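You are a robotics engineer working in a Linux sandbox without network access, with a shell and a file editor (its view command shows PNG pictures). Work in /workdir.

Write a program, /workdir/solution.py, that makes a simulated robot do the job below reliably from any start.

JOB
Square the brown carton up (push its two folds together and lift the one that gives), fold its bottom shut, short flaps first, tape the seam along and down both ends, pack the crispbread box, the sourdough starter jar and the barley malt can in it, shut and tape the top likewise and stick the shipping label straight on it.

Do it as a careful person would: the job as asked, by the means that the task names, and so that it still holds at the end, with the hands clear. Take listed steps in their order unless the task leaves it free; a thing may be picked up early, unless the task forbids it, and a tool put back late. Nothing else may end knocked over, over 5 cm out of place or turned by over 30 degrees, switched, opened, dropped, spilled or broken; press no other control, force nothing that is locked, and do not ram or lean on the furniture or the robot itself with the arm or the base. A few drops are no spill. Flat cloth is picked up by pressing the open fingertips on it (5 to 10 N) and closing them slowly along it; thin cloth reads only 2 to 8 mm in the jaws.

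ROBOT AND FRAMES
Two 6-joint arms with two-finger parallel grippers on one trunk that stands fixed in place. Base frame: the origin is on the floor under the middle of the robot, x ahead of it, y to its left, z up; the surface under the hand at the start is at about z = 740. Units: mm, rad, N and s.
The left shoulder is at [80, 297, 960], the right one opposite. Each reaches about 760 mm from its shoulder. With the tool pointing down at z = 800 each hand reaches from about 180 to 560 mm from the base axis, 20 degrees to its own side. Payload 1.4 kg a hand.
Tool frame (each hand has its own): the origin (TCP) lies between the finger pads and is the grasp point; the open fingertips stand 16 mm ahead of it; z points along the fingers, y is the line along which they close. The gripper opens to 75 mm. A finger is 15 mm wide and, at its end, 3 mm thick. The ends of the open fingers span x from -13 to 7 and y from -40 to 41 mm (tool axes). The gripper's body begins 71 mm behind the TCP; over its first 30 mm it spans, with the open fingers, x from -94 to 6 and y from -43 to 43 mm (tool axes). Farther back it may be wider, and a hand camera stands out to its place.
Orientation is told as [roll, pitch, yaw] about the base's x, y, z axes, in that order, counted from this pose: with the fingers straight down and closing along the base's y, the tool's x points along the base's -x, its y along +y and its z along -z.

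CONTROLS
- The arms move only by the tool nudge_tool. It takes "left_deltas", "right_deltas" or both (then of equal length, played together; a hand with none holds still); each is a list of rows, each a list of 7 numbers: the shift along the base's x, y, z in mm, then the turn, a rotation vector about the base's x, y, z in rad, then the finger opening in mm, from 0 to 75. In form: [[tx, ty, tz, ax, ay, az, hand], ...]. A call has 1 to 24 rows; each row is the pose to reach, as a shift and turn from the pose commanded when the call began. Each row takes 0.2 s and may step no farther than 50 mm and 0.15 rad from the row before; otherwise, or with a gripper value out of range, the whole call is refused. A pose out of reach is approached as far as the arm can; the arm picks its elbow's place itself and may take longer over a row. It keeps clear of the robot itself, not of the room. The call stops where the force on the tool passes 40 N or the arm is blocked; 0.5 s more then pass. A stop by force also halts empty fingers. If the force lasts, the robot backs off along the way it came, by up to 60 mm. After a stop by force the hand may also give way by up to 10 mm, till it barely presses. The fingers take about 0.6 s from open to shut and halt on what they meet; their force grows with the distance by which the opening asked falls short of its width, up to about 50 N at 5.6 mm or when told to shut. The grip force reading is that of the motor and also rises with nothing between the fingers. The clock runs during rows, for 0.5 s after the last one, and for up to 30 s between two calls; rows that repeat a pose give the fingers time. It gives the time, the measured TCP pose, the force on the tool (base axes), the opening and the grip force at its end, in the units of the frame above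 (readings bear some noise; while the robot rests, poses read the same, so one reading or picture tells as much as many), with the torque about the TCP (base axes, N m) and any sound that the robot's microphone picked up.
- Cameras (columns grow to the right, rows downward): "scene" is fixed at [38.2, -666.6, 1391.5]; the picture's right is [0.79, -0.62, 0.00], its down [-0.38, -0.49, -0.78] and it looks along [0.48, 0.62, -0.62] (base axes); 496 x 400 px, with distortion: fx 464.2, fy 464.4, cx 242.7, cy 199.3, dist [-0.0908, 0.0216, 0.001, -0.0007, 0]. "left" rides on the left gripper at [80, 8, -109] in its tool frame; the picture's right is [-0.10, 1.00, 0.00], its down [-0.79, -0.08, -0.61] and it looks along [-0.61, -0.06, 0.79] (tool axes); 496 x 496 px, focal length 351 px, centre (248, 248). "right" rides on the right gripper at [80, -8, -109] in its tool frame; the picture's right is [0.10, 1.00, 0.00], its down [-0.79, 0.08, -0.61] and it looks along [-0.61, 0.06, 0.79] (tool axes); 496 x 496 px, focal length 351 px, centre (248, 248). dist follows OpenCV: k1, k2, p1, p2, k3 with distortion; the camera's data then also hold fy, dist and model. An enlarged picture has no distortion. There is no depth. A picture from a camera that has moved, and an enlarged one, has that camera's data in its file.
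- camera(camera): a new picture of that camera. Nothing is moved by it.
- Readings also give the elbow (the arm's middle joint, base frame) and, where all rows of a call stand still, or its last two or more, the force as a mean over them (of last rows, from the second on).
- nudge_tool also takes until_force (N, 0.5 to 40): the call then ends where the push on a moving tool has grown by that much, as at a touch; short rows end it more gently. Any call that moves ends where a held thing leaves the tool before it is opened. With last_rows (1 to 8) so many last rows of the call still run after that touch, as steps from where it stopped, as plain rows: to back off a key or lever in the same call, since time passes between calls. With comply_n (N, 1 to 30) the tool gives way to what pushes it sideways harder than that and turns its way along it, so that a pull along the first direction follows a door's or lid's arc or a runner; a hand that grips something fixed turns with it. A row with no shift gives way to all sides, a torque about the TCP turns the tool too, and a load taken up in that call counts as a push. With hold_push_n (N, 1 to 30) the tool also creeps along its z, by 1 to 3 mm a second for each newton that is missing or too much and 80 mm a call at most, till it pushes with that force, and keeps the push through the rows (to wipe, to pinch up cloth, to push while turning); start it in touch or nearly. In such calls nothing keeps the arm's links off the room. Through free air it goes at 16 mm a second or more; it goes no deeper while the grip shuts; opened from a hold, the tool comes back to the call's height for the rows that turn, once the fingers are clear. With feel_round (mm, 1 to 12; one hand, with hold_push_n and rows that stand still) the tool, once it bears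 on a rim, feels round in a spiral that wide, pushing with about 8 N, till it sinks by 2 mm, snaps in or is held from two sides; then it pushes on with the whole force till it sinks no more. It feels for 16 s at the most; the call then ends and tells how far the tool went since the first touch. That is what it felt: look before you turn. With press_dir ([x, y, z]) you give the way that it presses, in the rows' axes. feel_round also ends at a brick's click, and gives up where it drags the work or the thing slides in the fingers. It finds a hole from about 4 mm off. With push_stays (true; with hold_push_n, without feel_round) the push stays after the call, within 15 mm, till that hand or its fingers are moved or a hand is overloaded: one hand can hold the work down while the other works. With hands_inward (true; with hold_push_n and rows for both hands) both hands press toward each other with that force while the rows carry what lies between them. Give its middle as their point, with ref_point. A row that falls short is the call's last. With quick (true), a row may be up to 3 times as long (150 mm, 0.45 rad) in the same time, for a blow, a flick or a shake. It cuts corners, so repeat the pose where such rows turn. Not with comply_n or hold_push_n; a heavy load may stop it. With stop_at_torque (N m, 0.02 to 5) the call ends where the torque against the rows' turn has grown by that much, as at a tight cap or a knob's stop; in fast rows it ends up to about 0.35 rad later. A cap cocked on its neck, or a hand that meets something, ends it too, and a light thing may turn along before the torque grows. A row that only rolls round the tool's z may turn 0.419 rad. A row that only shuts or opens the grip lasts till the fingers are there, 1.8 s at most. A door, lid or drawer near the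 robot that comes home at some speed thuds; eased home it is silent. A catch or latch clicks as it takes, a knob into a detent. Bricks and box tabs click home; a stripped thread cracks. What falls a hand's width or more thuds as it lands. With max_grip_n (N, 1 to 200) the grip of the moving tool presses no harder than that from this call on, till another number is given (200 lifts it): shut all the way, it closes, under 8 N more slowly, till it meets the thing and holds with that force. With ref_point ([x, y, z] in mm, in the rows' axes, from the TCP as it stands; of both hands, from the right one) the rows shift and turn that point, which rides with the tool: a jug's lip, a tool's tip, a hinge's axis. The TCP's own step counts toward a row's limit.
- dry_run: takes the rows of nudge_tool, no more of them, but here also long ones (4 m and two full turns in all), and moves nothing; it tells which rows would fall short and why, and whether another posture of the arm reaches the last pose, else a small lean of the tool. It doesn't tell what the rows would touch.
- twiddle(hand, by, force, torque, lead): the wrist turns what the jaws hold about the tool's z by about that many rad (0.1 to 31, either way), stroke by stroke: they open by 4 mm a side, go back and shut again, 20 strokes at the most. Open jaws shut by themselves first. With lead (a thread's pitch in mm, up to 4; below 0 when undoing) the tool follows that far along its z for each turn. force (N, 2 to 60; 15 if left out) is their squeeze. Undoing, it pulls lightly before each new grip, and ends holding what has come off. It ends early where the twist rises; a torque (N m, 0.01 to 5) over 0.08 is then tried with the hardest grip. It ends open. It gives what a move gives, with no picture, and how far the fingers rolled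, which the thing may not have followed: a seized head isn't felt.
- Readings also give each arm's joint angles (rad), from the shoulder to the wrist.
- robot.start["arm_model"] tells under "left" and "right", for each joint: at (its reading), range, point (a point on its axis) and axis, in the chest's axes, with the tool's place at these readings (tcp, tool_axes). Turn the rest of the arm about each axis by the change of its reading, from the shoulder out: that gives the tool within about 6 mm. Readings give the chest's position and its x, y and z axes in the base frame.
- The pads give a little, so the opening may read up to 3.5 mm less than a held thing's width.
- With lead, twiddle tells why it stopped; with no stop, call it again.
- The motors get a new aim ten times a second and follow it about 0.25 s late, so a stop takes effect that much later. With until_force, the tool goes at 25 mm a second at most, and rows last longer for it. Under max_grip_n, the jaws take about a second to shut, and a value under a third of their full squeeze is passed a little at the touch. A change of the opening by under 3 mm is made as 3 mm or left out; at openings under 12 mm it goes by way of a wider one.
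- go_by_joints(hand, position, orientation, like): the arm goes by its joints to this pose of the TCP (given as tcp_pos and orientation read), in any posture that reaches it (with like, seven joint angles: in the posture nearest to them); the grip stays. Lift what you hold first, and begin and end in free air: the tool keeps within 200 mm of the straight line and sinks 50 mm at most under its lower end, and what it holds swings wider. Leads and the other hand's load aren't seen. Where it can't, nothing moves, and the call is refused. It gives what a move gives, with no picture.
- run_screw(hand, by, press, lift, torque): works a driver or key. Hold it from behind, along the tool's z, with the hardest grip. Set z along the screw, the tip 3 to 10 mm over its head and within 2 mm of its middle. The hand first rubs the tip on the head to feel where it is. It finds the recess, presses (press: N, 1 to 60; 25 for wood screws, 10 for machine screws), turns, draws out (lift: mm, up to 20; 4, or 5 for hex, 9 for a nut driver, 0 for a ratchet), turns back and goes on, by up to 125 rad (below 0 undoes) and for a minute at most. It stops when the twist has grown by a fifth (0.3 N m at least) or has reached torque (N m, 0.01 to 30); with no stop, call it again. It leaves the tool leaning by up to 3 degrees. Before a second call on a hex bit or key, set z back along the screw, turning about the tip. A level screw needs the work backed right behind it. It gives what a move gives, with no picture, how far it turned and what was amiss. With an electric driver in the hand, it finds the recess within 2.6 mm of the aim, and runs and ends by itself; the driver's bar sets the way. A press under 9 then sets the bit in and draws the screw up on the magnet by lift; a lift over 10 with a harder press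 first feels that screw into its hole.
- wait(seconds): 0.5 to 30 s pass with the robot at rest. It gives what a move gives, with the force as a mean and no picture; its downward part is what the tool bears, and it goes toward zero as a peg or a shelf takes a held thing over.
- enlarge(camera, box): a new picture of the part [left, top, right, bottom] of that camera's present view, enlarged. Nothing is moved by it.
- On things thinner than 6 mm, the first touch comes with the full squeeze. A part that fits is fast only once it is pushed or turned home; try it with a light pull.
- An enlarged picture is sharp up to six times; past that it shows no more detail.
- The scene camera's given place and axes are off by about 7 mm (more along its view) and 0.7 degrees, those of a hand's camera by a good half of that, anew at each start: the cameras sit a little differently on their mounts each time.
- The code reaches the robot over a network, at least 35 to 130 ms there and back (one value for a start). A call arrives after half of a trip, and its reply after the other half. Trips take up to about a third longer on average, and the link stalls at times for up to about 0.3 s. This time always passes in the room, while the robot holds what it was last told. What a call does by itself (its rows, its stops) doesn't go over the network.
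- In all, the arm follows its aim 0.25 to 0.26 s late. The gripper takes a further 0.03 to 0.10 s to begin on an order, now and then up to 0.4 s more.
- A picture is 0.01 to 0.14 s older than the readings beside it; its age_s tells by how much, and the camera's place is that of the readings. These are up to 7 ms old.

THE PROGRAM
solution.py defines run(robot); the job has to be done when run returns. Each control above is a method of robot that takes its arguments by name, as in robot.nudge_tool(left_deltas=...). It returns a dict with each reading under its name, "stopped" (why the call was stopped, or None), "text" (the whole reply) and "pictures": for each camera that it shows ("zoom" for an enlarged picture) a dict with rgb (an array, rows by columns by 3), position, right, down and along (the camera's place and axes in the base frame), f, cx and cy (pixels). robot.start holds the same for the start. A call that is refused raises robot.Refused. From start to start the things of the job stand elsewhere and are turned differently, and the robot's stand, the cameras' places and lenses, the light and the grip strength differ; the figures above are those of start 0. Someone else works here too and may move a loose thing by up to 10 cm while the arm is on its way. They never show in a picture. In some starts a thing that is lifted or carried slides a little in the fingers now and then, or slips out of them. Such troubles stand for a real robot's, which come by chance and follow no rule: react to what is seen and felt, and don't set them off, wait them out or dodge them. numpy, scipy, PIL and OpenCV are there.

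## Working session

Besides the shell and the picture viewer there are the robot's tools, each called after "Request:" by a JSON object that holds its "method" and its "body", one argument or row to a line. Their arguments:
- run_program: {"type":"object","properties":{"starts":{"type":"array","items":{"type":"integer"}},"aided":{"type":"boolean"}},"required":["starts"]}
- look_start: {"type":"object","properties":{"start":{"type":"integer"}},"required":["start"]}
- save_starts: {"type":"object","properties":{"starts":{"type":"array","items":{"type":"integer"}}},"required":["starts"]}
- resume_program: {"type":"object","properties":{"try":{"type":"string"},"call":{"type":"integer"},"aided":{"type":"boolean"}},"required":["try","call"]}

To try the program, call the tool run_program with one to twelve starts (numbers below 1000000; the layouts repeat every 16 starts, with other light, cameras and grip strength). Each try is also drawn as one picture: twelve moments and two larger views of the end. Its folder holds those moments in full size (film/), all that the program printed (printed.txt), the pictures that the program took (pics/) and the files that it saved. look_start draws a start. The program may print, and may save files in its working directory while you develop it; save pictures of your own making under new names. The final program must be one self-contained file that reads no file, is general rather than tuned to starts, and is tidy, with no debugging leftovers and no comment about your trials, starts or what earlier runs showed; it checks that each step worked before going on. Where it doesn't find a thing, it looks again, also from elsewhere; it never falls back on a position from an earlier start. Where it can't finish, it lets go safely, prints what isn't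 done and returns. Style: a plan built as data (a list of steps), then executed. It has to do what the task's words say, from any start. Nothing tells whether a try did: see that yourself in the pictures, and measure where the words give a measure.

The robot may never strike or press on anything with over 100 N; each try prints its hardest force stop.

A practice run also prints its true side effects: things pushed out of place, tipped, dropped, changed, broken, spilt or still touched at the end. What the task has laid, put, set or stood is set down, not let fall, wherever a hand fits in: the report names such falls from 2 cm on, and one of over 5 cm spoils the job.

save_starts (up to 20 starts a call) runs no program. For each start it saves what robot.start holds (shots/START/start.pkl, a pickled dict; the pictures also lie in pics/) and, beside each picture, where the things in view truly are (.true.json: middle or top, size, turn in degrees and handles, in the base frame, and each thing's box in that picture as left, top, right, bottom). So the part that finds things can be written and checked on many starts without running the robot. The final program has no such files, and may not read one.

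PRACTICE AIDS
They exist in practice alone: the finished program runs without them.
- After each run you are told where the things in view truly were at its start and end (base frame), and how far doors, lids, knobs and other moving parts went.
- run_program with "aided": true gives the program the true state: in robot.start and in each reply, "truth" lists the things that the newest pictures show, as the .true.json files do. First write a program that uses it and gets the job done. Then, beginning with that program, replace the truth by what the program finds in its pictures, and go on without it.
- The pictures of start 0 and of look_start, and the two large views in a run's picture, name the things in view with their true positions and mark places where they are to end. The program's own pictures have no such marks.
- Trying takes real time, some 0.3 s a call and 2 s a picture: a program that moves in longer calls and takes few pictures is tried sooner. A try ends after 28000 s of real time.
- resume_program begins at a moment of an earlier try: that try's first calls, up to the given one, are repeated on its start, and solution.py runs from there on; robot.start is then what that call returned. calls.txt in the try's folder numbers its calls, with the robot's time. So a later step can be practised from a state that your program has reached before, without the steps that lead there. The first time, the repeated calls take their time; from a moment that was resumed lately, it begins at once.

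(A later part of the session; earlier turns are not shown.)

Request:
{"method": "run_program", "body": {
  "starts": [108,157,122,120,118,123,112,115],
  "aided": true
}}

```text
start 108: the program ran to its end; ended at 301 s after 183 calls; force stops 0; side effects: none; picture: runs/124_start108/film.png
truly, at the start (base frame, mm): crispbread box middle [448.0, 308.0, 773.0], turned -41.0 degrees; brown carton inside top [501.0, 40.0, 818.0], turned -156.0 degrees; sourdough starter jar middle [349.0, -284.0, 776.0], turned -136.0 degrees; barley malt can middle [321.0, -429.0, 775.0], turned 161.0 degrees; shipping label middle [580.0, 315.0, 815.0], turned -95.0 degrees; brown carton right wall middle [349.0, -75.0, 744.0], turned to 2.0 degrees (shut 90.0, open 0.0); brown carton back wall middle [382.0, -61.0, 751.0], turned to 178.0 degrees (shut 90.0, open 0.0); brown carton right top flap middle [384.0, -153.0, 744.0], turned to -0.0 degrees (shut 90.0, open 0.0); brown carton back top flap middle [417.0, -142.0, 751.0], turned to 0.0 degrees (shut 90.0, open 0.0); brown carton right bottom flap middle [316.0, 3.0, 744.0], turned to -0.0 degrees (shut 90.0, open 0.0); brown carton back bottom flap middle [346.0, 21.0, 751.0], turned to 0.0 degrees (shut 90.0, open 0.0); brown carton front bottom flap middle [484.0, 81.0, 742.0], turned to 0.0 degrees (shut 90.0, open 0.0); brown carton front top flap middle [555.0, -82.0, 742.0], turned to 0.0 degrees (shut 90.0, open 0.0); brown carton left bottom flap middle [517.0, 91.0, 748.0], turned to 0.0 degrees (shut 90.0, open 0.0); brown carton left wall middle [551.0, 13.0, 748.0], turned to 2.0 degrees (shut 90.0, open 0.0); brown carton left top flap middle [585.0, -65.0, 748.0], turned to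 0.0 degrees (shut 90.0, open 0.0)
truly, at the end (base frame, mm): brown carton middle [519.0, -1.0, 742.0], turned -156.0 degrees; crispbread box middle [403.0, 340.0, 773.0], turned 7.0 degrees; brown carton inside top [501.0, 40.0, 818.0], turned -156.0 degrees; sourdough starter jar middle [291.0, -320.0, 776.0], turned -136.0 degrees; barley malt can middle [291.0, -429.0, 775.0], turned 161.0 degrees; shipping label middle [580.0, 315.0, 815.0], turned -95.0 degrees; brown carton back top flap middle [417.0, -142.0, 751.0], turned to 0.0 degrees (shut 90.0, open 0.0); brown carton right top flap middle [384.0, -153.0, 744.0], turned to -0.0 degrees (shut 90.0, open 0.0); brown carton back wall middle [382.0, -61.0, 751.0], turned to 178.0 degrees (shut 90.0, open 0.0); brown carton right wall middle [349.0, -75.0, 744.0], turned to 2.0 degrees (shut 90.0, open 0.0); brown carton right bottom flap middle [316.0, 3.0, 744.0], turned to -0.0 degrees (shut 90.0, open 0.0); brown carton back bottom flap middle [346.0, 21.0, 751.0], turned to 0.0 degrees (shut 90.0, open 0.0); bakery door lever middle [139.0, 536.0, 1021.0], turned to -0.0 degrees (shut 0.0, open 40.0); brown carton front top flap middle [555.0, -82.0, 742.0], turned to 0.0 degrees (shut 90.0, open 0.0); brown carton left top flap middle [585.0, -65.0, 748.0], turned to 0.0 degrees (shut 90.0, open 0.0); brown carton left wall middle [551.0, 13.0, 748.0], turned to 2.0 degrees (shut 90.0, open 0.0)
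truly, parts that move: brown carton right wall turns from 90 (shut) to 0 (open) degrees: 2 at the start, 2 to 2 on the way, 2 at the end; brown carton back wall turns from 90 (shut) to 0 (open) degrees: 178 at the start, 178 to 178 on the way, 178 at the end; brown carton right top flap turns from 90 (shut) to 0 (open) degrees: -0 at the start, -0 to -0 on the way, -0 at the end; brown carton back top flap turns from 90 (shut) to 0 (open) degrees: 0 at the start, 0 to 0 on the way, 0 at the end; brown carton right bottom flap turns from 90 (shut) to 0 (open) degrees: -0 at the start, -0 to -0 on the way, -0 at the end; brown carton back bottom flap turns from 90 (shut) to 0 (open) degrees: 0 at the start, 0 to 0 on the way, 0 at the end; brown carton front bottom flap turns from 90 (shut) to 0 (open) degrees: 0 at the start, 0 to 0 on the way, 0 at the end; brown carton front top flap turns from 90 (shut) to 0 (open) degrees: 0 at the start, 0 to 0 on the way, 0 at the end

start 157: the program ran to its end; ended at 361 s after 230 calls; force stops 4, the hardest at 43 N; side effects: none; picture: runs/124_start157/film.png
truly, at the start (base frame, mm): brown carton middle [389.0, 123.0, 742.0], turned -76.0 degrees; crispbread box middle [329.0, 316.0, 773.0], turned 159.0 degrees; brown carton inside top [345.0, 113.0, 818.0], turned -76.0 degrees; sourdough starter jar middle [301.0, -286.0, 776.0], turned -79.0 degrees; barley malt can middle [341.0, -203.0, 775.0], turned -29.0 degrees; shipping label middle [489.0, 364.0, 815.0], turned -119.0 degrees; brown carton back bottom flap middle [339.0, -44.0, 751.0], turned to 0.0 degrees (shut 90.0, open 0.0); label feeder middle [511.0, 352.0, 777.0], turned -119.0 degrees; brown carton left wall middle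 [380.0, 157.0, 748.0], turned to 2.0 degrees (shut 90.0, open 0.0); brown carton back wall middle [425.0, -22.0, 751.0], turned to 178.0 degrees (shut 90.0, open 0.0); brown carton left top flap middle [463.0, 178.0, 748.0], turned to 0.0 degrees (shut 90.0, open 0.0); brown carton right wall middle [434.0, -56.0, 744.0], turned to 2.0 degrees (shut 90.0, open 0.0); brown carton front bottom flap middle [303.0, 102.0, 742.0], turned to 0.0 degrees (shut 90.0, open 0.0); brown carton left bottom flap middle [298.0, 137.0, 748.0], turned to 0.0 degrees (shut 90.0, open 0.0); brown carton front top flap middle [475.0, 145.0, 742.0], turned to 0.0 degrees (shut 90.0, open 0.0); brown carton back top flap middle [511.0, 0.0, 751.0], turned to 0.0 degrees (shut 90.0, open 0.0)
truly, at the end (base frame, mm): crispbread box middle [297.0, 371.0, 773.0], turned -163.0 degrees; brown carton inside top [345.0, 113.0, 818.0], turned -75.0 degrees; sourdough starter jar middle [286.0, -343.0, 776.0], turned -74.0 degrees; barley malt can middle [377.0, -364.0, 775.0], turned -30.0 degrees; shipping label middle [489.0, 364.0, 815.0], turned -119.0 degrees; brown carton right bottom flap middle [353.0, -76.0, 744.0], turned to -0.0 degrees (shut 90.0, open 0.0); brown carton back bottom flap middle [340.0, -43.0, 751.0], turned to 0.3 degrees (shut 90.0, open 0.0); brown carton right wall middle [435.0, -55.0, 744.0], turned to 2.0 degrees (shut 90.0, open 0.0); red tape gun middle [464.0, -263.0, 767.0], turned -31.0 degrees; brown carton back wall middle [426.0, -21.0, 751.0], turned to 178.0 degrees (shut 90.0, open 0.0); brown carton right top flap middle [517.0, -33.0, 744.0], turned to -0.0 degrees (shut 90.0, open 0.0); brown carton back top flap middle [512.0, 2.0, 751.0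], turned to 0.0 degrees (shut 90.0, open 0.0); brown carton front bottom flap middle [302.0, 102.0, 742.0], turned to 0.0 degrees (shut 90.0, open 0.0); brown carton left bottom flap middle [297.0, 136.0, 748.0], turned to 0.0 degrees (shut 90.0, open 0.0); brown carton left wall middle [379.0, 158.0, 748.0], turned to 2.0 degrees (shut 90.0, open 0.0); label feeder middle [511.0, 352.0, 777.0], turned -119.0 degrees
truly, parts that move: brown carton back bottom flap turns from 90 (shut) to 0 (open) degrees: 0 at the start, 0 to 0.3 on the way, 0.3 at the end; brown carton left wall turns from 90 (shut) to 0 (open) degrees: 2 at the start, 2 to 2 on the way, 2 at the end; brown carton back wall turns from 90 (shut) to 0 (open) degrees: 178 at the start, 178 to 178 on the way, 178 at the end; brown carton left top flap turns from 90 (shut) to 0 (open) degrees: 0 at the start, 0 to 0 on the way, 0 at the end; brown carton right wall turns from 90 (shut) to 0 (open) degrees: 2 at the start, 2 to 2 on the way, 2 at the end; brown carton front bottom flap turns from 90 (shut) to 0 (open) degrees: 0 at the start, 0 to 0 on the way, 0 at the end; brown carton left bottom flap turns from 90 (shut) to 0 (open) degrees: 0 at the start, 0 to 0 on the way, 0 at the end; brown carton front top flap turns from 90 (shut) to 0 (open) degrees: 0 at the start, 0 to 0 on the way, -0 at the end

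start 122: the program ran to its end; ended at 435 s after 243 calls; force stops 0; side effects: pk gun is still touched; picture: runs/124_start122/film.png
truly, at the start (base frame, mm): brown carton middle [497.0, 164.0, 742.0], turned 6.0 degrees; crispbread box middle [433.0, 345.0, 773.0], turned 110.0 degrees; brown carton inside top [501.0, 119.0, 818.0], turned 6.0 degrees; sourdough starter jar middle [494.0, -192.0, 776.0], turned 125.0 degrees; barley malt can middle [506.0, -285.0, 775.0], turned -123.0 degrees; shipping label middle [620.0, 385.0, 815.0], turned -89.0 degrees; brown carton left top flap middle [454.0, 245.0, 748.0], turned to 0.0 degrees (shut 90.0, open 0.0); brown carton left wall middle [462.0, 160.0, 748.0], turned to 2.0 degrees (shut 90.0, open 0.0); brown carton front top flap middle [488.0, 252.0, 742.0], turned to 0.0 degrees (shut 90.0, open 0.0); brown carton left bottom flap middle [470.0, 76.0, 748.0], turned to 0.0 degrees (shut 90.0, open 0.0); brown carton front bottom flap middle [506.0, 75.0, 742.0], turned to 0.0 degrees (shut 90.0, open 0.0); bakery door lever middle [238.0, 636.0, 1021.0], turned to -0.0 degrees (shut 0.0, open 40.0); brown carton back top flap middle [637.0, 267.0, 751.0], turned to 0.0 degrees (shut 90.0, open 0.0); brown carton back wall middle [646.0, 178.0, 751.0], turned to 178.0 degrees (shut 90.0, open 0.0); label feeder middle [646.0, 385.0, 777.0], turned -89.0 degrees; brown carton back bottom flap middle [655.0, 90.0, 751.0], turned to 0.0 degrees (shut 90.0, open 0.0)
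truly, at the end (base frame, mm): brown carton middle [497.0, 164.0, 742.0], turned 6.0 degrees; crispbread box middle [426.0, 419.0, 773.0], turned -162.0 degrees; brown carton inside top [501.0, 119.0, 818.0], turned 6.0 degrees; sourdough starter jar middle [502.0, -334.0, 776.0], turned 125.0 degrees; barley malt can middle [394.0, -343.0, 775.0], turned -122.0 degrees; shipping label middle [620.0, 385.0, 815.0], turned -89.0 degrees; red tape gun middle [479.0, -152.0, 1072.0], turned -5.0 degrees; brown carton left bottom flap middle [470.0, 76.0, 748.0], turned to 0.0 degrees (shut 90.0, open 0.0); brown carton front bottom flap middle [506.0, 75.0, 742.0], turned to 0.0 degrees (shut 90.0, open 0.0)
truly, parts that move: brown carton left top flap turns from 90 (shut) to 0 (open) degrees: 0 at the start, 0 to 0 on the way, 0 at the end; brown carton left wall turns from 90 (shut) to 0 (open) degrees: 2 at the start, 2 to 2 on the way, 2 at the end; brown carton front top flap turns from 90 (shut) to 0 (open) degrees: 0 at the start, 0 to 0 on the way, 0 at the end; brown carton left bottom flap turns from 90 (shut) to 0 (open) degrees: 0 at the start, 0 to 0 on the way, 0 at the end; brown carton front bottom flap turns from 90 (shut) to 0 (open) degrees: 0 at the start, 0 to 0 on the way, 0 at the end; bakery door lever turns from 0 (shut) to 40 (open) degrees: -0 at the start, -0 to -0 on the way, -0 at the end; brown carton back top flap turns from 90 (shut) to 0 (open) degrees: 0 at the start, 0 to 0 on the way, 0 at the end; brown carton back wall turns from 90 (shut) to 0 (open) degrees: 178 at the start, 178 to 178 on the way, 178 at the end

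start 120: the program ran to its end; ended at 414 s after 243 calls; force stops 0; side effects: none; picture: runs/124_start120/film.png
truly, at the start (base frame, mm): brown carton middle [409.0, 92.0, 742.0], turned -50.0 degrees; crispbread box middle [342.0, 339.0, 773.0], turned -52.0 degrees; brown carton inside top [375.0, 63.0, 818.0], turned -50.0 degrees; sourdough starter jar middle [450.0, -228.0, 776.0], turned -179.0 degrees; barley malt can middle [320.0, -235.0, 775.0], turned -104.0 degrees; shipping label middle [503.0, 473.0, 815.0], turned -58.0 degrees; brown carton front bottom flap middle [341.0, 35.0, 742.0], turned to 0.0 degrees (shut 90.0, open 0.0); brown carton left bottom flap middle [321.0, 65.0, 748.0], turned to 0.0 degrees (shut 90.0, open 0.0); brown carton left wall middle [387.0, 119.0, 748.0], turned to 2.0 degrees (shut 90.0, open 0.0); brown carton left top flap middle [452.0, 173.0, 748.0], turned to 0.0 degrees (shut 90.0, open 0.0); brown carton back bottom flap middle [436.0, -80.0, 751.0], turned to 0.0 degrees (shut 90.0, open 0.0); brown carton front top flap middle [477.0, 148.0, 742.0], turned to 0.0 degrees (shut 90.0, open 0.0); brown carton right bottom flap middle [462.0, -105.0, 744.0], turned to -0.0 degrees (shut 90.0, open 0.0); brown carton back wall middle [505.0, -24.0, 751.0], turned to 178.0 degrees (shut 90.0, open 0.0); label feeder middle [525.0, 487.0, 777.0], turned -58.0 degrees; brown carton back top flap middle [573.0, 33.0, 751.0], turned to 0.0 degrees (shut 90.0, open 0.0)
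truly, at the end (base frame, mm): brown carton middle [415.0, 97.0, 746.0], turned -50.0 degrees; crispbread box middle [342.0, 392.0, 773.0], turned 19.0 degrees; brown carton inside top [383.0, 66.0, 822.0], turned -50.0 degrees; sourdough starter jar middle [433.0, -262.0, 776.0], turned -180.0 degrees; barley malt can middle [315.0, -261.0, 775.0], turned -103.0 degrees; shipping label middle [503.0, 473.0, 815.0], turned -58.0 degrees; brown carton back bottom flap middle [445.0, -75.0, 750.0], turned to -0.5 degrees (shut 90.0, open 0.0); brown carton right bottom flap middle [470.0, -99.0, 742.0], turned to 0.8 degrees (shut 90.0, open 0.0); brown carton front bottom flap middle [348.0, 40.0, 746.0], turned to 0.1 degrees (shut 90.0, open 0.0); brown carton back wall middle [512.0, -17.0, 749.0], turned to 178.0 degrees (shut 90.0, open 0.0); brown carton right wall middle [535.0, -44.0, 742.0], turned to 2.0 degrees (shut 90.0, open 0.0); brown carton left bottom flap middle [328.0, 69.0, 753.0], turned to 0.0 degrees (shut 90.0, open 0.0); brown carton left wall middle [393.0, 124.0, 753.0], turned to 2.0 degrees (shut 90.0, open 0.0); brown carton back top flap middle [580.0, 40.0, 749.0], turned to 0.4 degrees (shut 90.0, open 0.0); brown carton front top flap middle [483.0, 155.0, 746.0], turned to -0.0 degrees (shut 90.0, open 0.0); brown carton left top flap middle [458.0, 179.0, 753.0], turned to 0.0 degrees (shut 90.0, open 0.0)
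truly, parts that move: brown carton front bottom flap turns from 90 (shut) to 0 (open) degrees: 0 at the start, 0 to 0.1 on the way, 0.1 at the end; brown carton left bottom flap turns from 90 (shut) to 0 (open) degrees: 0 at the start, 0 to 0 on the way, 0 at the end; brown carton left wall turns from 90 (shut) to 0 (open) degrees: 2 at the start, 2 to 2 on the way, 2 at the end; brown carton left top flap turns from 90 (shut) to 0 (open) degrees: 0 at the start, 0 to 0 on the way, 0 at the end; brown carton back bottom flap turns from 90 (shut) to 0 (open) degrees: 0 at the start, -0.5 to 0.7 on the way, -0.5 at the end; brown carton front top flap turns from 90 (shut) to 0 (open) degrees: 0 at the start, 0 to 0 on the way, -0 at the end; brown carton right bottom flap turns from 90 (shut) to 0 (open) degrees: -0 at the start, -0.2 to 0.8 on the way, 0.8 at the end; brown carton back wall turns from 90 (shut) to 0 (open) degrees: 178 at the start, 178 to 178 on the way, 178 at the end

start 118: the program ran to its end; ended at 437 s after 234 calls; force stops 1, the hardest at 40 N; side effects: none; picture: runs/124_start118/film.png
truly, at the start (base frame, mm): brown carton middle [466.0, -57.0, 742.0], turned -73.0 degrees; crispbread box middle [521.0, 134.0, 773.0], turned 13.0 degrees; brown carton inside top [423.0, -70.0, 818.0], turned -73.0 degrees; sourdough starter jar middle [394.0, -393.0, 776.0], turned -170.0 degrees; barley malt can middle [493.0, -347.0, 775.0], turned -90.0 degrees; shipping label middle [527.0, 293.0, 815.0], turned -90.0 degrees; brown carton left bottom flap middle [374.0, -49.0, 748.0], turned to 0.0 degrees (shut 90.0, open 0.0); brown carton back bottom flap middle [426.0, -226.0, 751.0], turned to 0.0 degrees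 (shut 90.0, open 0.0); brown carton front bottom flap middle [381.0, -83.0, 742.0], turned to 0.0 degrees (shut 90.0, open 0.0); brown carton right bottom flap middle [440.0, -259.0, 744.0], turned to -0.0 degrees (shut 90.0, open 0.0); brown carton left wall middle [455.0, -23.0, 748.0], turned to 2.0 degrees (shut 90.0, open 0.0); brown carton back wall middle [511.0, -200.0, 751.0], turned to 178.0 degrees (shut 90.0, open 0.0); brown carton right wall middle [521.0, -234.0, 744.0], turned to 2.0 degrees (shut 90.0, open 0.0); brown carton left top flap middle [536.0, 2.0, 748.0], turned to 0.0 degrees (shut 90.0, open 0.0); brown carton front top flap middle [551.0, -30.0, 742.0], turned to 0.0 degrees (shut 90.0, open 0.0); brown carton back top flap middle [595.0, -173.0, 751.0], turned to 0.0 degrees (shut 90.0, open 0.0)
truly, at the end (base frame, mm): brown carton middle [464.0, -59.0, 746.0], turned -76.0 degrees; crispbread box middle [421.0, 275.0, 773.0], turned -4.0 degrees; brown carton inside top [422.0, -73.0, 822.0], turned -76.0 degrees; sourdough starter jar middle [394.0, -393.0, 776.0], turned -170.0 degrees; barley malt can middle [393.0, -516.0, 775.0], turned -130.0 degrees; shipping label middle [527.0, 293.0, 815.0], turned -90.0 degrees; bakery door lever middle [239.0, 486.0, 1021.0], turned to -0.0 degrees (shut 0.0, open 40.0); brown carton back bottom flap middle [415.0, -227.0, 750.0], turned to -0.6 degrees (shut 90.0, open 0.0); brown carton right bottom flap middle [428.0, -259.0, 742.0], turned to 0.9 degrees (shut 90.0, open 0.0); bakery door middle [-50.0, 486.0, 999.0], turned to 0.0 degrees (shut 0.0, open 100.0); brown carton front bottom flap middle [378.0, -81.0, 746.0], turned to 0.0 degrees (shut 90.0, open 0.0); brown carton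 back wall middle [501.0, -204.0, 749.0], turned to 178.0 degrees (shut 90.0, open 0.0); brown carton right wall middle [510.0, -238.0, 742.0], turned to 2.0 degrees (shut 90.0, open 0.0); label feeder middle [553.0, 293.0, 777.0], turned -90.0 degrees; brown carton left bottom flap middle [373.0, -46.0, 753.0], turned to 0.3 degrees (shut 90.0, open 0.0); red tape gun middle [589.0, -163.0, 800.0], turned -65.0 degrees
truly, parts that move: brown carton left bottom flap turns from 90 (shut) to 0 (open) degrees: 0 at the start, 0 to 0.3 on the way, 0.3 at the end; brown carton back bottom flap turns from 90 (shut) to 0 (open) degrees: 0 at the start, -0.6 to 0 on the way, -0.6 at the end; brown carton front bottom flap turns from 90 (shut) to 0 (open) degrees: 0 at the start, 0 to 0 on the way, 0 at the end; brown carton right bottom flap turns from 90 (shut) to 0 (open) degrees: -0 at the start, -0 to 0.9 on the way, 0.9 at the end; brown carton left wall turns from 90 (shut) to 0 (open) degrees: 2 at the start, 2 to 2 on the way, 2 at the end; brown carton back wall turns from 90 (shut) to 0 (open) degrees: 178 at the start, 178 to 178 on the way, 178 at the end; brown carton right wall turns from 90 (shut) to 0 (open) degrees: 2 at the start, 2 to 2 on the way, 2 at the end; brown carton left top flap turns from 90 (shut) to 0 (open) degrees: 0 at the start, 0 to 0.1 on the way, 0.1 at the end

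start 123: the program ran to its end; ended at 352 s after 190 calls; force stops 0; side effects: none; picture: runs/124_start123/film.png
truly, at the start (base frame, mm): brown carton middle [469.0, 126.0, 742.0], turned -26.0 degrees; crispbread box middle [379.0, 398.0, 773.0], turned -132.0 degrees; brown carton inside top [449.0, 86.0, 818.0], turned -26.0 degrees; sourdough starter jar middle [426.0, -380.0, 776.0], turned -8.0 degrees; barley malt can middle [475.0, -271.0, 775.0], turned -49.0 degrees; shipping label middle [526.0, 392.0, 815.0], turned -113.0 degrees; brown carton left bottom flap middle [400.0, 65.0, 748.0], turned to 0.0 degrees (shut 90.0, open 0.0); brown carton front bottom flap middle [430.0, 46.0, 742.0], turned to 0.1 degrees (shut 90.0, open 0.0); bakery door middle [-100.0, 636.0, 999.0], turned to 0.0 degrees (shut 0.0, open 100.0); brown carton left wall middle [438.0, 141.0, 748.0], turned to 2.0 degrees (shut 90.0, open 0.0); label feeder middle [550.0, 382.0, 777.0], turned -113.0 degrees; brown carton back bottom flap middle [564.0, -21.0, 751.0], turned to 0.0 degrees (shut 90.0, open 0.0); brown carton right bottom flap middle [597.0, -33.0, 744.0], turned to -0.0 degrees (shut 90.0, open 0.0); brown carton left top flap middle [476.0, 217.0, 748.0], turned to 0.0 degrees (shut 90.0, open 0.0); brown carton back wall middle [603.0, 59.0, 751.0], turned to 178.0 degrees (shut 90.0, open 0.0)
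truly, at the end (base frame, mm): brown carton middle [469.0, 126.0, 742.0], turned -26.0 degrees; crispbread box middle [379.0, 398.0, 773.0], turned -132.0 degrees; brown carton inside top [449.0, 86.0, 818.0], turned -26.0 degrees; sourdough starter jar middle [426.0, -380.0, 776.0], turned -8.0 degrees; barley malt can middle [529.0, -384.0, 775.0], turned -49.0 degrees; shipping label middle [526.0, 392.0, 815.0], turned -113.0 degrees; red tape gun middle [737.0, -441.0, 769.0], turned 6.0 degrees; linen cloth middle [669.0, -730.0, 901.0], its own corners [[894.0, -872.0, 901.0], [876.0, -573.0, 901.0], [454.0, -594.0, 903.0], [472.0, -893.0, 901.0]], 100% lying open; bakery door lever middle [189.0, 636.0, 1021.0], turned to -0.0 degrees (shut 0.0, open 40.0); brown carton left top flap middle [476.0, 217.0, 748.0], turned to 0.0 degrees (shut 90.0, open 0.0); brown carton left wall middle [438.0, 141.0, 748.0], turned to 2.0 degrees (shut 90.0, open 0.0); label feeder middle [550.0, 382.0, 777.0], turned -113.0 degrees; brown carton front top flap middle [509.0, 205.0, 742.0], turned to 0.0 degrees (shut 90.0, open 0.0); brown carton left bottom flap middle [400.0, 65.0, 748.0], turned to 0.0 degrees (shut 90.0, open 0.0); brown carton right bottom flap middle [597.0, -33.0, 744.0], turned to -0.0 degrees (shut 90.0, open 0.0); brown carton front bottom flap middle [430.0, 46.0, 742.0], turned to 0.1 degrees (shut 90.0, open 0.0)
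truly, parts that move: brown carton left bottom flap turns from 90 (shut) to 0 (open) degrees: 0 at the start, 0 to 0 on the way, 0 at the end; brown carton front bottom flap turns from 90 (shut) to 0 (open) degrees: 0.1 at the start, 0.1 to 0.1 on the way, 0.1 at the end; bakery door turns from 0 (shut) to 100 (open) degrees: 0 at the start, 0 to 0 on the way, 0 at the end; brown carton left wall turns from 90 (shut) to 0 (open) degrees: 2 at the start, 2 to 2 on the way, 2 at the end; brown carton back bottom flap turns from 90 (shut) to 0 (open) degrees: 0 at the start, 0 to 0 on the way, 0 at the end; brown carton right bottom flap turns from 90 (shut) to 0 (open) degrees: -0 at the start, -0 to -0 on the way, -0 at the end; brown carton left top flap turns from 90 (shut) to 0 (open) degrees: 0 at the start, 0 to 0 on the way, 0 at the end; brown carton back wall turns from 90 (shut) to 0 (open) degrees: 178 at the start, 178 to 178 on the way, 178 at the end

start 112: the program ran to its end; ended at 528 s after 304 calls; force stops 0; side effects: none; picture: runs/124_start112/film.png
truly, at the start (base frame, mm): crispbread box middle [314.0, 205.0, 773.0], turned -85.0 degrees; brown carton inside top [468.0, 148.0, 818.0], turned -87.0 degrees; sourdough starter jar middle [312.0, -245.0, 776.0], turned -141.0 degrees; barley malt can middle [451.0, -432.0, 775.0], turned -88.0 degrees; shipping label middle [594.0, 367.0, 815.0], turned -102.0 degrees; brown carton left bottom flap middle [426.0, 181.0, 748.0], turned to 0.0 degrees (shut 90.0, open 0.0); brown carton front bottom flap middle [423.0, 146.0, 742.0], turned to 0.0 degrees (shut 90.0, open 0.0); brown carton back bottom flap middle [431.0, -4.0, 751.0], turned to 0.0 degrees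 (shut 90.0, open 0.0); brown carton right bottom flap middle [436.0, -38.0, 744.0], turned to -0.0 degrees (shut 90.0, open 0.0); brown carton left wall middle [511.0, 185.0, 748.0], turned to 2.0 degrees (shut 90.0, open 0.0); brown carton right wall middle [521.0, -35.0, 744.0], turned to 2.0 degrees (shut 90.0, open 0.0); brown carton back wall middle [519.0, 1.0, 751.0], turned to 178.0 degrees (shut 90.0, open 0.0); brown carton left top flap middle [595.0, 190.0, 748.0], turned to 0.0 degrees (shut 90.0, open 0.0); brown carton front top flap middle [601.0, 155.0, 742.0], turned to 0.0 degrees (shut 90.0, open 0.0); label feeder middle [620.0, 362.0, 777.0], turned -102.0 degrees; brown carton right top flap middle [606.0, -30.0, 744.0], turned to -0.0 degrees (shut 90.0, open 0.0)
truly, at the end (base frame, mm): crispbread box middle [320.0, 375.0, 773.0], turned 16.0 degrees; brown carton inside top [468.0, 148.0, 818.0], turned -87.0 degrees; sourdough starter jar middle [312.0, -284.0, 776.0], turned -141.0 degrees; barley malt can middle [451.0, -446.0, 775.0], turned -86.0 degrees; shipping label middle [594.0, 367.0, 815.0], turned -102.0 degrees; brown carton back bottom flap middle [431.0, -4.0, 751.0], turned to 0.0 degrees (shut 90.0, open 0.0); brown carton right bottom flap middle [436.0, -38.0, 744.0], turned to -0.0 degrees (shut 90.0, open 0.0); brown carton back wall middle [519.0, 1.0, 751.0], turned to 178.0 degrees (shut 90.0, open 0.0); brown carton right wall middle [521.0, -35.0, 744.0], turned to 2.0 degrees (shut 90.0, open 0.0); brown carton right top flap middle [606.0, -30.0, 744.0], turned to -0.0 degrees (shut 90.0, open 0.0); brown carton back top flap middle [608.0, 5.0, 751.0], turned to 0.0 degrees (shut 90.0, open 0.0); brown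 carton front bottom flap middle [423.0, 146.0, 742.0], turned to 0.0 degrees (shut 90.0, open 0.0); brown carton left bottom flap middle [426.0, 181.0, 748.0], turned to 0.0 degrees (shut 90.0, open 0.0); brown carton left wall middle [511.0, 185.0, 748.0], turned to 2.0 degrees (shut 90.0, open 0.0); brown carton front top flap middle [601.0, 155.0, 742.0], turned to 0.0 degrees (shut 90.0, open 0.0); brown carton left top flap middle [595.0, 190.0, 748.0], turned to 0.0 degrees (shut 90.0, open 0.0)
truly, parts that move: brown carton left bottom flap turns from 90 (shut) to 0 (open) degrees: 0 at the start, 0 to 0 on the way, 0 at the end; brown carton front bottom flap turns from 90 (shut) to 0 (open) degrees: 0 at the start, 0 to 0 on the way, 0 at the end; brown carton back bottom flap turns from 90 (shut) to 0 (open) degrees: 0 at the start, 0 to 0 on the way, 0 at the end; brown carton right bottom flap turns from 90 (shut) to 0 (open) degrees: -0 at the start, -0 to -0 on the way, -0 at the end; brown carton left wall turns from 90 (shut) to 0 (open) degrees: 2 at the start, 2 to 2 on the way, 2 at the end; brown carton right wall turns from 90 (shut) to 0 (open) degrees: 2 at the start, 2 to 2 on the way, 2 at the end; brown carton back wall turns from 90 (shut) to 0 (open) degrees: 178 at the start, 178 to 178 on the way, 178 at the end; brown carton left top flap turns from 90 (shut) to 0 (open) degrees: 0 at the start, 0 to 0 on the way, 0 at the end

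start 115: the program ran to its end; ended at 343 s after 207 calls; force stops 0; side effects: none; picture: runs/124_start115/film.png
truly, at the start (base frame, mm): brown carton middle [447.0, 54.0, 742.0], turned -78.0 degrees; crispbread box middle [525.0, 353.0, 773.0], turned 63.0 degrees; brown carton inside top [404.0, 44.0, 818.0], turned -78.0 degrees; sourdough starter jar middle [387.0, -282.0, 776.0], turned -125.0 degrees; barley malt can middle [420.0, -404.0, 775.0], turned -34.0 degrees; shipping label middle [682.0, 290.0, 815.0], turned -84.0 degrees; brown carton back bottom flap middle [393.0, -112.0, 751.0], turned to 0.0 degrees (shut 90.0, open 0.0); brown carton left bottom flap middle [357.0, 70.0, 748.0], turned to 0.0 degrees (shut 90.0, open 0.0); brown carton front bottom flap middle [361.0, 35.0, 742.0], turned to 0.0 degrees (shut 90.0, open 0.0); brown carton left wall middle [440.0, 88.0, 748.0], turned to 2.0 degrees (shut 90.0, open 0.0); brown carton back wall middle [480.0, -93.0, 751.0], turned to 178.0 degrees (shut 90.0, open 0.0); brown carton left top flap middle [523.0, 106.0, 748.0], turned to 0.0 degrees (shut 90.0, open 0.0); brown carton back top flap middle [566.0, -73.0, 751.0], turned to 0.0 degrees (shut 90.0, open 0.0); brown carton front top flap middle [534.0, 73.0, 742.0], turned to 0.0 degrees (shut 90.0, open 0.0); bakery door lever middle [188.0, 536.0, 1021.0], turned to -0.0 degrees (shut 0.0, open 40.0); carton leaflet middle [740.0, -34.0, 873.0], turned -91.0 degrees
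truly, at the end (base frame, mm): crispbread box middle [525.0, 353.0, 773.0], turned 63.0 degrees; brown carton inside top [389.0, 61.0, 822.0], turned -79.0 degrees; sourdough starter jar middle [344.0, -330.0, 776.0], turned -125.0 degrees; barley malt can middle [420.0, -404.0, 775.0], turned -34.0 degrees; shipping label middle [682.0, 290.0, 815.0], turned -84.0 degrees; brown carton back bottom flap middle [373.0, -92.0, 749.0], turned to 0.2 degrees (shut 90.0, open 0.0); brown carton back wall middle [460.0, -76.0, 749.0], turned to 178.0 degrees (shut 90.0, open 0.0); brown carton front bottom flap middle [345.0, 55.0, 746.0], turned to 0.1 degrees (shut 90.0, open 0.0); brown carton back top flap middle [547.0, -59.0, 749.0], turned to 0.4 degrees (shut 90.0, open 0.0); brown carton left bottom flap middle [342.0, 90.0, 753.0], turned to 0.2 degrees (shut 90.0, open 0.0); brown carton left wall middle [425.0, 106.0, 753.0], turned to 2.0 degrees (shut 90.0, open 0.0); red tape gun middle [615.0, -157.0, 772.0], turned -90.0 degrees; brown carton front top flap middle [519.0, 88.0, 746.0], turned to 0.3 degrees (shut 90.0, open 0.0); brown carton left top flap middle [509.0, 122.0, 753.0], turned to 0.1 degrees (shut 90.0, open 0.0); bakery door middle [-100.0, 536.0, 999.0], turned to 0.0 degrees (shut 0.0, open 100.0); carton leaflet middle [798.0, -29.0, 873.0], turned -78.0 degrees
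truly, parts that move: brown carton back bottom flap turns from 90 (shut) to 0 (open) degrees: 0 at the start, 0 to 0.2 on the way, 0.2 at the end; brown carton left bottom flap turns from 90 (shut) to 0 (open) degrees: 0 at the start, 0 to 0.2 on the way, 0.2 at the end; brown carton front bottom flap turns from 90 (shut) to 0 (open) degrees: 0 at the start, 0 to 0.1 on the way, 0.1 at the end; brown carton left wall turns from 90 (shut) to 0 (open) degrees: 2 at the start, 2 to 2 on the way, 2 at the end; brown carton back wall turns from 90 (shut) to 0 (open) degrees: 178 at the start, 178 to 178 on the way, 178 at the end; brown carton left top flap turns from 90 (shut) to 0 (open) degrees: 0 at the start, 0 to 0.1 on the way, 0.1 at the end; brown carton back top flap turns from 90 (shut) to 0 (open) degrees: 0 at the start, 0 to 0.4 on the way, 0.4 at the end; brown carton front top flap turns from 90 (shut) to 0 (open) degrees: 0 at the start, 0 to 0.3 on the way, 0.3 at the end
```

```bash
cd /workdir; cp solution_122.py solution.py; for s in 108 157 122 120; do echo "=== $s"; grep -E "^(RAISE|LAY|HANDOVER|DROP|RETRIEVED|TROUBLE|Error|== step [0-9]+ .*END)|GUN " runs/124_start$s/log.txt | sed -E 's/ < .*//; s/np.True_/T/; s/np.False_/F/; s/np.float64//' | cut -c1-170 | awk 'BEGIN{ORS=""} /^(HANDOVER|LAY)/{print " | "$0; next} {print "\n"$0}'; echo; done
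```

```text
=== 108

RAISE at -115.0 lean 35 cam -1 ease 10 [591.3 -350.7 769.0] 2 True | HANDOVER right False
TROUBLE 2 Trouble('the fingers have missed the tape gun') hand_over:2112 | LAY [591.3 -350.7 769.0] 2
[120] GUN back [585.0, -355.0, 769.0] y2.0 t0 home [591.3 -350.7 769.0] 2
RAISE at -115.0 lean 35 cam -1 ease 8 [588.2 -352.2 769.0] 1 True
DROP at 0.43 [458.8 -337.2 1063.2]
[137] GUN dropped [669.0, -378.0, 769.0] y-82.0 t180 home [591.3 -350.7 769.0] 2
TROUBLE 5 Trouble('dropped') drop:2844
RETRIEVED ('tape gun [676.2 -375.6 764.0] yaw -81.9 | err [7.2 2.4 -5.0] yaw -82.0 tilt 180', F, (0.82))
RAISE at -75.0 lean 15 cam 1 ease -116 [676.2 -375.6 764.0] -82 False
TROUBLE 6 Trouble('the right hand cannot reach [ 682. -287.  807.]') stages:661
RAISE at -75.0 lean 15 cam 1 ease -116 [676.2 -375.6 764.0] -82 False
TROUBLE 6 Trouble('the right hand cannot reach [ 682. -287.  807.]') stages:661
RAISE at -75.0 lean 15 cam 1 ease -116 [676.2 -375.6 764.0] -82 False
TROUBLE 6 Trouble('the right hand cannot reach [ 682. -287.  807.]') stages:661
RAISE at -75.0 lean 15 cam 1 ease -116 [676.2 -375.6 764.0] -82 False
TROUBLE 6 Trouble('the right hand cannot reach [ 682. -287.  807.]') stages:661
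== step 99 after call 183 clock 300.9 real 509 END FAILED
=== 157

RAISE at -115.0 lean 35 cam -1 ease 23 [598.8 -302.0 769.0] -8 True | HANDOVER right False
TROUBLE 2 Trouble('the fingers have missed the tape gun') hand_over:2112 | LAY [598.8 -302.0 769.0] -8
[119] GUN back [595.0, -301.0, 769.0] y-8.0 t0 home [598.8 -302.0 769.0] -8
RAISE at -115.0 lean 35 cam -1 ease 23 [597.1 -302.7 769.0] -9 True
DROP at 0.49 [467.5 -348.2 1051.0]
[135] GUN dropped [643.0, -311.0, 767.0] y-10.0 t176 home [598.8 -302.0 769.0] -8
TROUBLE 5 Trouble('dropped') drop:2844
RETRIEVED ('tape gun [647.8 -313.3 764.0] yaw -9.0 | err [4.8 -2.3 -3.0] yaw -10.0 tilt 176 (old)', F, (0.68))
RAISE at -75.0 lean 30 cam -1 ease 20 [647.8 -313.3 764.0] -9 False | LAY [465.0 -265.5 764.0] -30
RAISE at -130.0 lean 45 cam 1 ease -0 [461.9 -264.3 764.0] -31 False
TROUBLE 6 Trouble('stopped in row 2 (right hand): the force on the tool passed its limit at 43 N (the readings are from after the stop)') after_stop:507
RAISE at -130.0 lean 45 cam 1 ease -3 [467.3 -268.7 764.0] -31 False
TROUBLE 6 Trouble('stopped in row 2 (right hand): the force on the tool passed its limit at 41 N (the readings are from after the stop)') after_stop:507
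RAISE at -130.0 lean 45 cam 1 ease -2 [466.9 -266.7 764.0] -31 False
TROUBLE 6 Trouble('stopped in row 2 (right hand): the force on the tool passed its limit at 42 N (the readings are from after the stop)') after_stop:507
RAISE at -130.0 lean 45 cam 1 ease -2 [466.5 -267.1 764.0] -31 False
TROUBLE 6 Trouble('stopped in row 2 (right hand): the force on the tool passed its limit at 43 N (the readings are from after the stop)') after_stop:507
== step 99 after call 230 clock 361.4 real 613 END FAILED
=== 122

RAISE at -115.0 lean 35 cam -1 ease -3 [716.6 -325.1 769.0] 3 True | HANDOVER right False | HANDOVER left True | LAY [665.0 -286.0 764.0] -60
[126] GUN flipped [662.0, -286.0, 767.0] y-58.0 t176 home [716.6 -325.1 769.0] 3
TROUBLE 2 Trouble('flipped') flip:2853
RETRIEVED ('tape gun [666.1 -285.9 764.0] yaw -55.3 | err [4.1 0.1 -3.0] yaw -58.0 tilt 176', F, (0.72))
RAISE at -130.0 lean 45 cam 1 ease 18 [666.1 -285.9 764.0] -55 False | HANDOVER right True
TROUBLE 3 Trouble('the fingers have missed the tape gun') hand_over:2112 | HANDOVER right True
TROUBLE 3 Trouble('the fingers have missed the tape gun') hand_over:2112 | HANDOVER right True
TROUBLE 3 Trouble('the fingers have missed the tape gun') hand_over:2112 | HANDOVER right True | HANDOVER left False
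TROUBLE 3 Trouble('the left hand cannot reach [ 439.  -63. 1091.]') rows_for:447
== step 99 after call 243 clock 435.0 real 773 END FAILED
=== 120

RAISE at -115.0 lean 35 cam -1 ease 15 [658.7 -205.1 769.0] -6 True | HANDOVER right False | HANDOVER left True | LAY [525.0 -213.6 764.0] -45
TROUBLE 2 Trouble('the tape gun does not go down') set_down:1544 | HANDOVER right True | HANDOVER left False | LAY [658.7 -205.1 769.0] -6
[181] GUN back [663.0, -209.0, 769.0] y-5.0 t0 home [658.7 -205.1 769.0] -6
RAISE at -115.0 lean 35 cam -1 ease 7 [665.5 -208.3 769.0] -6 True
DROP at 0.49 [487.7 -147.1 983.4]
[197] GUN dropped [656.0, -26.0, 772.0] y-57.0 t178 home [658.7 -205.1 769.0] -6
TROUBLE 5 Trouble('dropped') drop:2844
RETRIEVED ('tape gun [660.4 -21.1 764.0] yaw -59.6 | err [4.4 4.9 -8.0] yaw -57.0 tilt 178 (old)', F, (0.67))
RAISE at -125.0 lean -30 cam 1 ease -211 [660.4 -21.1 764.0] -60 False
TROUBLE 6 Trouble('the right hand cannot reach [624.  77. 803.]') stages:661
RAISE at -125.0 lean -30 cam 1 ease -211 [660.4 -21.1 764.0] -60 False
TROUBLE 6 Trouble('the right hand cannot reach [624.  77. 803.]') stages:661
RAISE at -125.0 lean -30 cam 1 ease -211 [660.4 -21.1 764.0] -60 False
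TROUBLE 6 Trouble('the right hand cannot reach [624.  77. 803.]') stages:661
RAISE at -125.0 lean -30 cam 1 ease -211 [660.4 -21.1 764.0] -60 False
TROUBLE 6 Trouble('the right hand cannot reach [624.  77. 803.]') stages:661
== step 99 after call 243 clock 414.1 real 744 END FAILED
```

```bash
cd /workdir; for s in 118 123 112 115; do echo "=== $s"; grep -E "^(RAISE|LAY|HANDOVER|DROP|RETRIEVED|TROUBLE|Error|== step [0-9]+ .*END)|GUN " runs/124_start$s/log.txt | sed -E 's/ < .*//; s/np.True_/T/; s/np.False_/F/; s/np.float64//' | cut -c1-150 | uniq | awk 'BEGIN{ORS=""} /^(HANDOVER|LAY)/{print " | "$0; next} {print "\n"$0}' | awk '!seen[$0]++'; echo; done
```

```text
=== 118

RAISE at -115.0 lean 35 cam -1 ease 21 [608.7 -489.3 769.0] 15 True | HANDOVER right False
TROUBLE 2 Trouble('stopped in row 1 (right hand): the force on the tool passed its limit at 40 N (the readings are from after the stop)') after_stop:5 | LAY [608.7 -489.3 769.0] 15
[106] GUN back [590.0, -494.0, 769.0] y15.0 t0 home [608.7 -489.3 769.0] 15
RAISE at -115.0 lean 35 cam -1 ease 10 [591.9 -492.4 769.0] 15 True
DROP at 0.67 [527.5 -367.6 921.7]
[123] GUN dropped [598.0, -369.0, 769.0] y4.0 t0 home [608.7 -489.3 769.0] 15
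TROUBLE 5 Trouble('dropped') drop:2844
RETRIEVED ('tape gun [600.3 -366.7 769.0] yaw 2.8 | err [2.3 2.3 0.0] yaw 4.0 tilt 0', T, (0.81))
RAISE at -115.0 lean 35 cam -1 ease 2 [600.3 -366.7 769.0] 3 True | LAY [608.7 -489.3 769.0] 15
[158] GUN back [596.0, -487.0, 769.0] y16.0 t0 home [608.7 -489.3 769.0] 15
RAISE at -115.0 lean 35 cam -1 ease 17 [597.8 -485.1 769.0] 16 True
DROP at 0.23 [458.1 -188.3 1069.5]
[174] GUN dropped [589.0, -163.0, 800.0] y-65.0 t90 home [608.7 -489.3 769.0] 15
TROUBLE 8 Trouble('dropped') drop:2844
RETRIEVED None
== step 99 after call 234 clock 436.8 real 735 END FAILED

=== 123

RAISE at -115.0 lean 35 cam -1 ease 29 [743.8 -267.4 769.0] 0 True | HANDOVER right False
TROUBLE 2 Trouble('the fingers have missed the tape gun') hand_over:2112 | LAY [743.8 -267.4 769.0] 0
[90] GUN back [740.0, -267.0, 769.0] y-1.0 t0 home [743.8 -267.4 769.0] 0
RAISE at -115.0 lean 35 cam -1 ease 29 [744.7 -266.3 769.0] -1 True
DROP at 0.83 [662.2 -323.6 927.4]
[108] GUN dropped [737.0, -441.0, 769.0] y6.0 t0 home [743.8 -267.4 769.0] 0
TROUBLE 5 Trouble('dropped') drop:2844
RETRIEVED ('tape gun [743.0 -441.3 769.0] yaw 5.4 | err [6.0 -0.3 0.0] yaw 6.0 tilt 0 (old)', T, (0.69))
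RAISE at -115.0 lean 35 cam -1 ease -26 [743.0 -441.3 769.0] 5 True
TROUBLE 6 Trouble('there is no room for the fingers at the tape gun') take:1525
RAISE at -115.0 lean 35 cam -1 ease -26 [743.2 -441.5 769.0] 5 True
RAISE at -115.0 lean 35 cam -1 ease -25 [742.9 -441.0 769.0] 5 True
RAISE at -115.0 lean 35 cam -1 ease -25 [742.3 -440.9 769.0] 5 True
== step 99 after call 190 clock 351.5 real 605 END FAILED

=== 112

RAISE at -115.0 lean 35 cam -1 ease 16 [566.7 -293.8 769.0] 10 True | HANDOVER right False | HANDOVER left True | LAY [605.0 -349.6 764.0] -45
TROUBLE 2 Trouble('the tape gun does not go down') set_down:1544 | HANDOVER right True | HANDOVER left False | LAY [566.7 -293.8 769.0] 10
[165] GUN back [563.0, -296.0, 769.0] y9.0 t0 home [566.7 -293.8 769.0] 10
RAISE at -115.0 lean 35 cam -1 ease 14 [566.5 -297.2 769.0] 9 True
DROP at 0.82 [478.6 -338.4 882.9]
[182] GUN dropped [589.0, -379.0, 769.0] y0.0 t0 home [566.7 -293.8 769.0] 10
TROUBLE 5 Trouble('dropped') drop:2844
RETRIEVED ('tape gun [592.5 -381.0 769.0] yaw 0.0 | err [3.5 -2.0 0.0] yaw 0.0 tilt 0', T, (0.75))
RAISE at -75.0 lean 15 cam -1 ease 20 [592.5 -381.0 769.0] 0 True | LAY [515.0 -239.6 769.0] -30
RAISE at -115.0 lean 35 cam -1 ease 28 [510.8 -240.5 769.0] -31 True | LAY [566.7 -293.8 769.0] 10
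[241] GUN back [552.0, -295.0, 769.0] y10.0 t0 home [566.7 -293.8 769.0] 10
RAISE at -115.0 lean 35 cam -1 ease 15 [555.4 -295.9 769.0] 10 True
DROP at 0.34 [449.0 -284.2 1068.2]
[259] GUN dropped [618.0, -272.0, 767.0] y-92.0 t176 home [566.7 -293.8 769.0] 10
TROUBLE 8 Trouble('dropped') drop:2844
RETRIEVED ('tape gun [622.9 -273.8 764.0] yaw -88.0 | err [4.9 -1.8 -3.0] yaw -92.0 tilt 176', F, (0.77))
RAISE at -125.0 lean -30 cam -1 ease -92 [622.9 -273.8 764.0] -88 False
TROUBLE 9 Trouble('the right hand cannot reach [ 638. -171.  803.]') stages:661
== step 99 after call 304 clock 527.5 real 888 END FAILED

=== 115

RAISE at -115.0 lean 35 cam -1 ease 29 [645.4 -425.8 769.0] 11 True | HANDOVER right False
TROUBLE 2 Trouble('the fingers have missed the tape gun') hand_over:2112 | LAY [645.4 -425.8 769.0] 11
[90] GUN back [657.0, -434.0, 769.0] y11.0 t0 home [645.4 -425.8 769.0] 11
RAISE at -115.0 lean 35 cam -1 ease 29 [657.7 -433.4 769.0] 11 True
DROP at 0.7 [534.1 -330.5 919.1]
[106] GUN dropped [635.0, -352.0, 769.0] y-4.0 t0 home [645.4 -425.8 769.0] 11
TROUBLE 5 Trouble('dropped') drop:2844
RETRIEVED ('tape gun [637.0 -351.8 769.0] yaw -4.4 | err [2.0 0.2 0.0] yaw -4.0 tilt 0', T, (0.78))
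RAISE at -115.0 lean 35 cam -1 ease -2 [637.0 -351.8 769.0] -4 True | LAY [645.4 -425.8 769.0] 11
[144] GUN back [638.0, -425.0, 769.0] y11.0 t0 home [645.4 -425.8 769.0] 11
RAISE at -115.0 lean 35 cam -1 ease 29 [637.6 -423.8 769.0] 11 True
DROP at 0.36 [482.8 -211.1 1027.0]
[162] GUN dropped [615.0, -157.0, 772.0] y-90.0 t178 home [645.4 -425.8 769.0] 11
TROUBLE 8 Trouble('dropped') drop:2844
RETRIEVED ('tape gun [625.4 -152.1 764.0] yaw -92.9 | err [10.4 4.9 -8.0] yaw -90.0 tilt 178 (old)', F, (0.58))
RAISE at -75.0 lean -30 cam -1 ease -66 [625.4 -152.1 764.0] -93 False
TROUBLE 9 Trouble('the right hand cannot reach [ 646. -101.  803.]') stages:661
RAISE at -75.0 lean -30 cam -1 ease -65 [625.4 -152.1 764.0] -93 False
== step 99 after call 207 clock 343.3 real 619 END FAILED
```

```bash
cd /workdir; for f in runs/{08,09,10,11,12}[0-9]_start*/{log,printed}.txt; do [ -f $f ] && grep -H -E "(Could not|TROUBLE).*(left the tool|has left the fingers)" $f; done | grep -v "^runs/124" | sed -E 's/runs\///; s/ < .*//; s/\(the readings.*//' | cut -c1-190 | uniq; echo; ls -d runs/{10[1-7],112,12[123]}_start* | wc -l; grep -n go_by runs/123_start161/calls.txt runs/123_start167/calls.txt; sed -n 526,536p runs/123_start157/calls.txt | tr '\n' ';'
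```

```text
088_start5/log.txt:TROUBLE 13 Trouble('stopped in row 5 (right hand): the held thing left the tool') run:472
088_start5/log.txt:Could not pack the can: stopped in row 5 (right hand): the held thing left the tool.
089_start5/log.txt:TROUBLE 16 Trouble('the tape gun has left the fingers') check_grip:1240
089_start5/log.txt:Could not fetch the tape gun for the top: the tape gun has left the fingers.
102_start44/log.txt:TROUBLE 13 Trouble('stopped in row 5 (right hand): the held thing left the tool') after_stop:494
102_start44/log.txt:Could not pack the can: stopped in row 5 (right hand): the held thing left the tool.
105_start31/log.txt:TROUBLE 12 Trouble('stopped in row 3 (right hand): the held thing left the tool') after_stop:494
105_start31/log.txt:Could not pack the jar: stopped in row 3 (right hand): the held thing left the tool.
105_start31/log.txt:TROUBLE 13 Trouble('stopped in row 5 (right hand): the held thing left the tool') after_stop:494
105_start31/log.txt:Could not pack the can: stopped in row 5 (right hand): the held thing left the tool.
107_start108/log.txt:TROUBLE 7 Trouble('stopped in row 3 (right hand): the held thing left the tool') after_stop:494
107_start108/log.txt:Could not fetch the tape gun for the bottom: stopped in row 3 (right hand): the held thing left the tool.
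107_start98/log.txt:TROUBLE 15 Trouble('stopped in row 1 (left hand): the held thing left the tool') after_stop:494
107_start98/log.txt:Could not pack the crispbread: stopped in row 1 (left hand): the held thing left the tool.
106_start108/printed.txt:Could not put the tape gun back after the bottom: stopped in row 18 (right hand): the held thing left the tool.
123_start157/printed.txt:Could not put the tape gun back after the top: stopped in row 15 (right hand): the held thing left the tool.
123_start161/printed.txt:Could not put the tape gun back after the top: stopped in row 6 (right hand): the held thing left the tool.
123_start167/printed.txt:Could not fetch the tape gun for the top: stopped in row 1 (right hand): the held thing left the tool.

81
runs/123_start161/calls.txt:386:386 700.5 s go_by_joints
runs/123_start161/calls.txt:387:387 701.2 s go_by_joints
runs/123_start161/calls.txt:485:485 869.0 s go_by_joints
runs/123_start161/calls.txt:486:486 869.7 s go_by_joints
runs/123_start167/calls.txt:409:409 726.8 s go_by_joints
runs/123_start167/calls.txt:410:410 727.6 s go_by_joints
526 928.3 s nudge_tool;527 933.9 s nudge_tool;528 936.1 s nudge_tool;529 940.4 s nudge_tool;530 941.4 s nudge_tool;531 942.8 s nudge_tool;532 943.8 s nudge_tool;533 945.8 s nudge_tool;534 946.8 s go_by_joints;535 947.7 s go_by_joints;536 953.5 s nudge_tool;
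```

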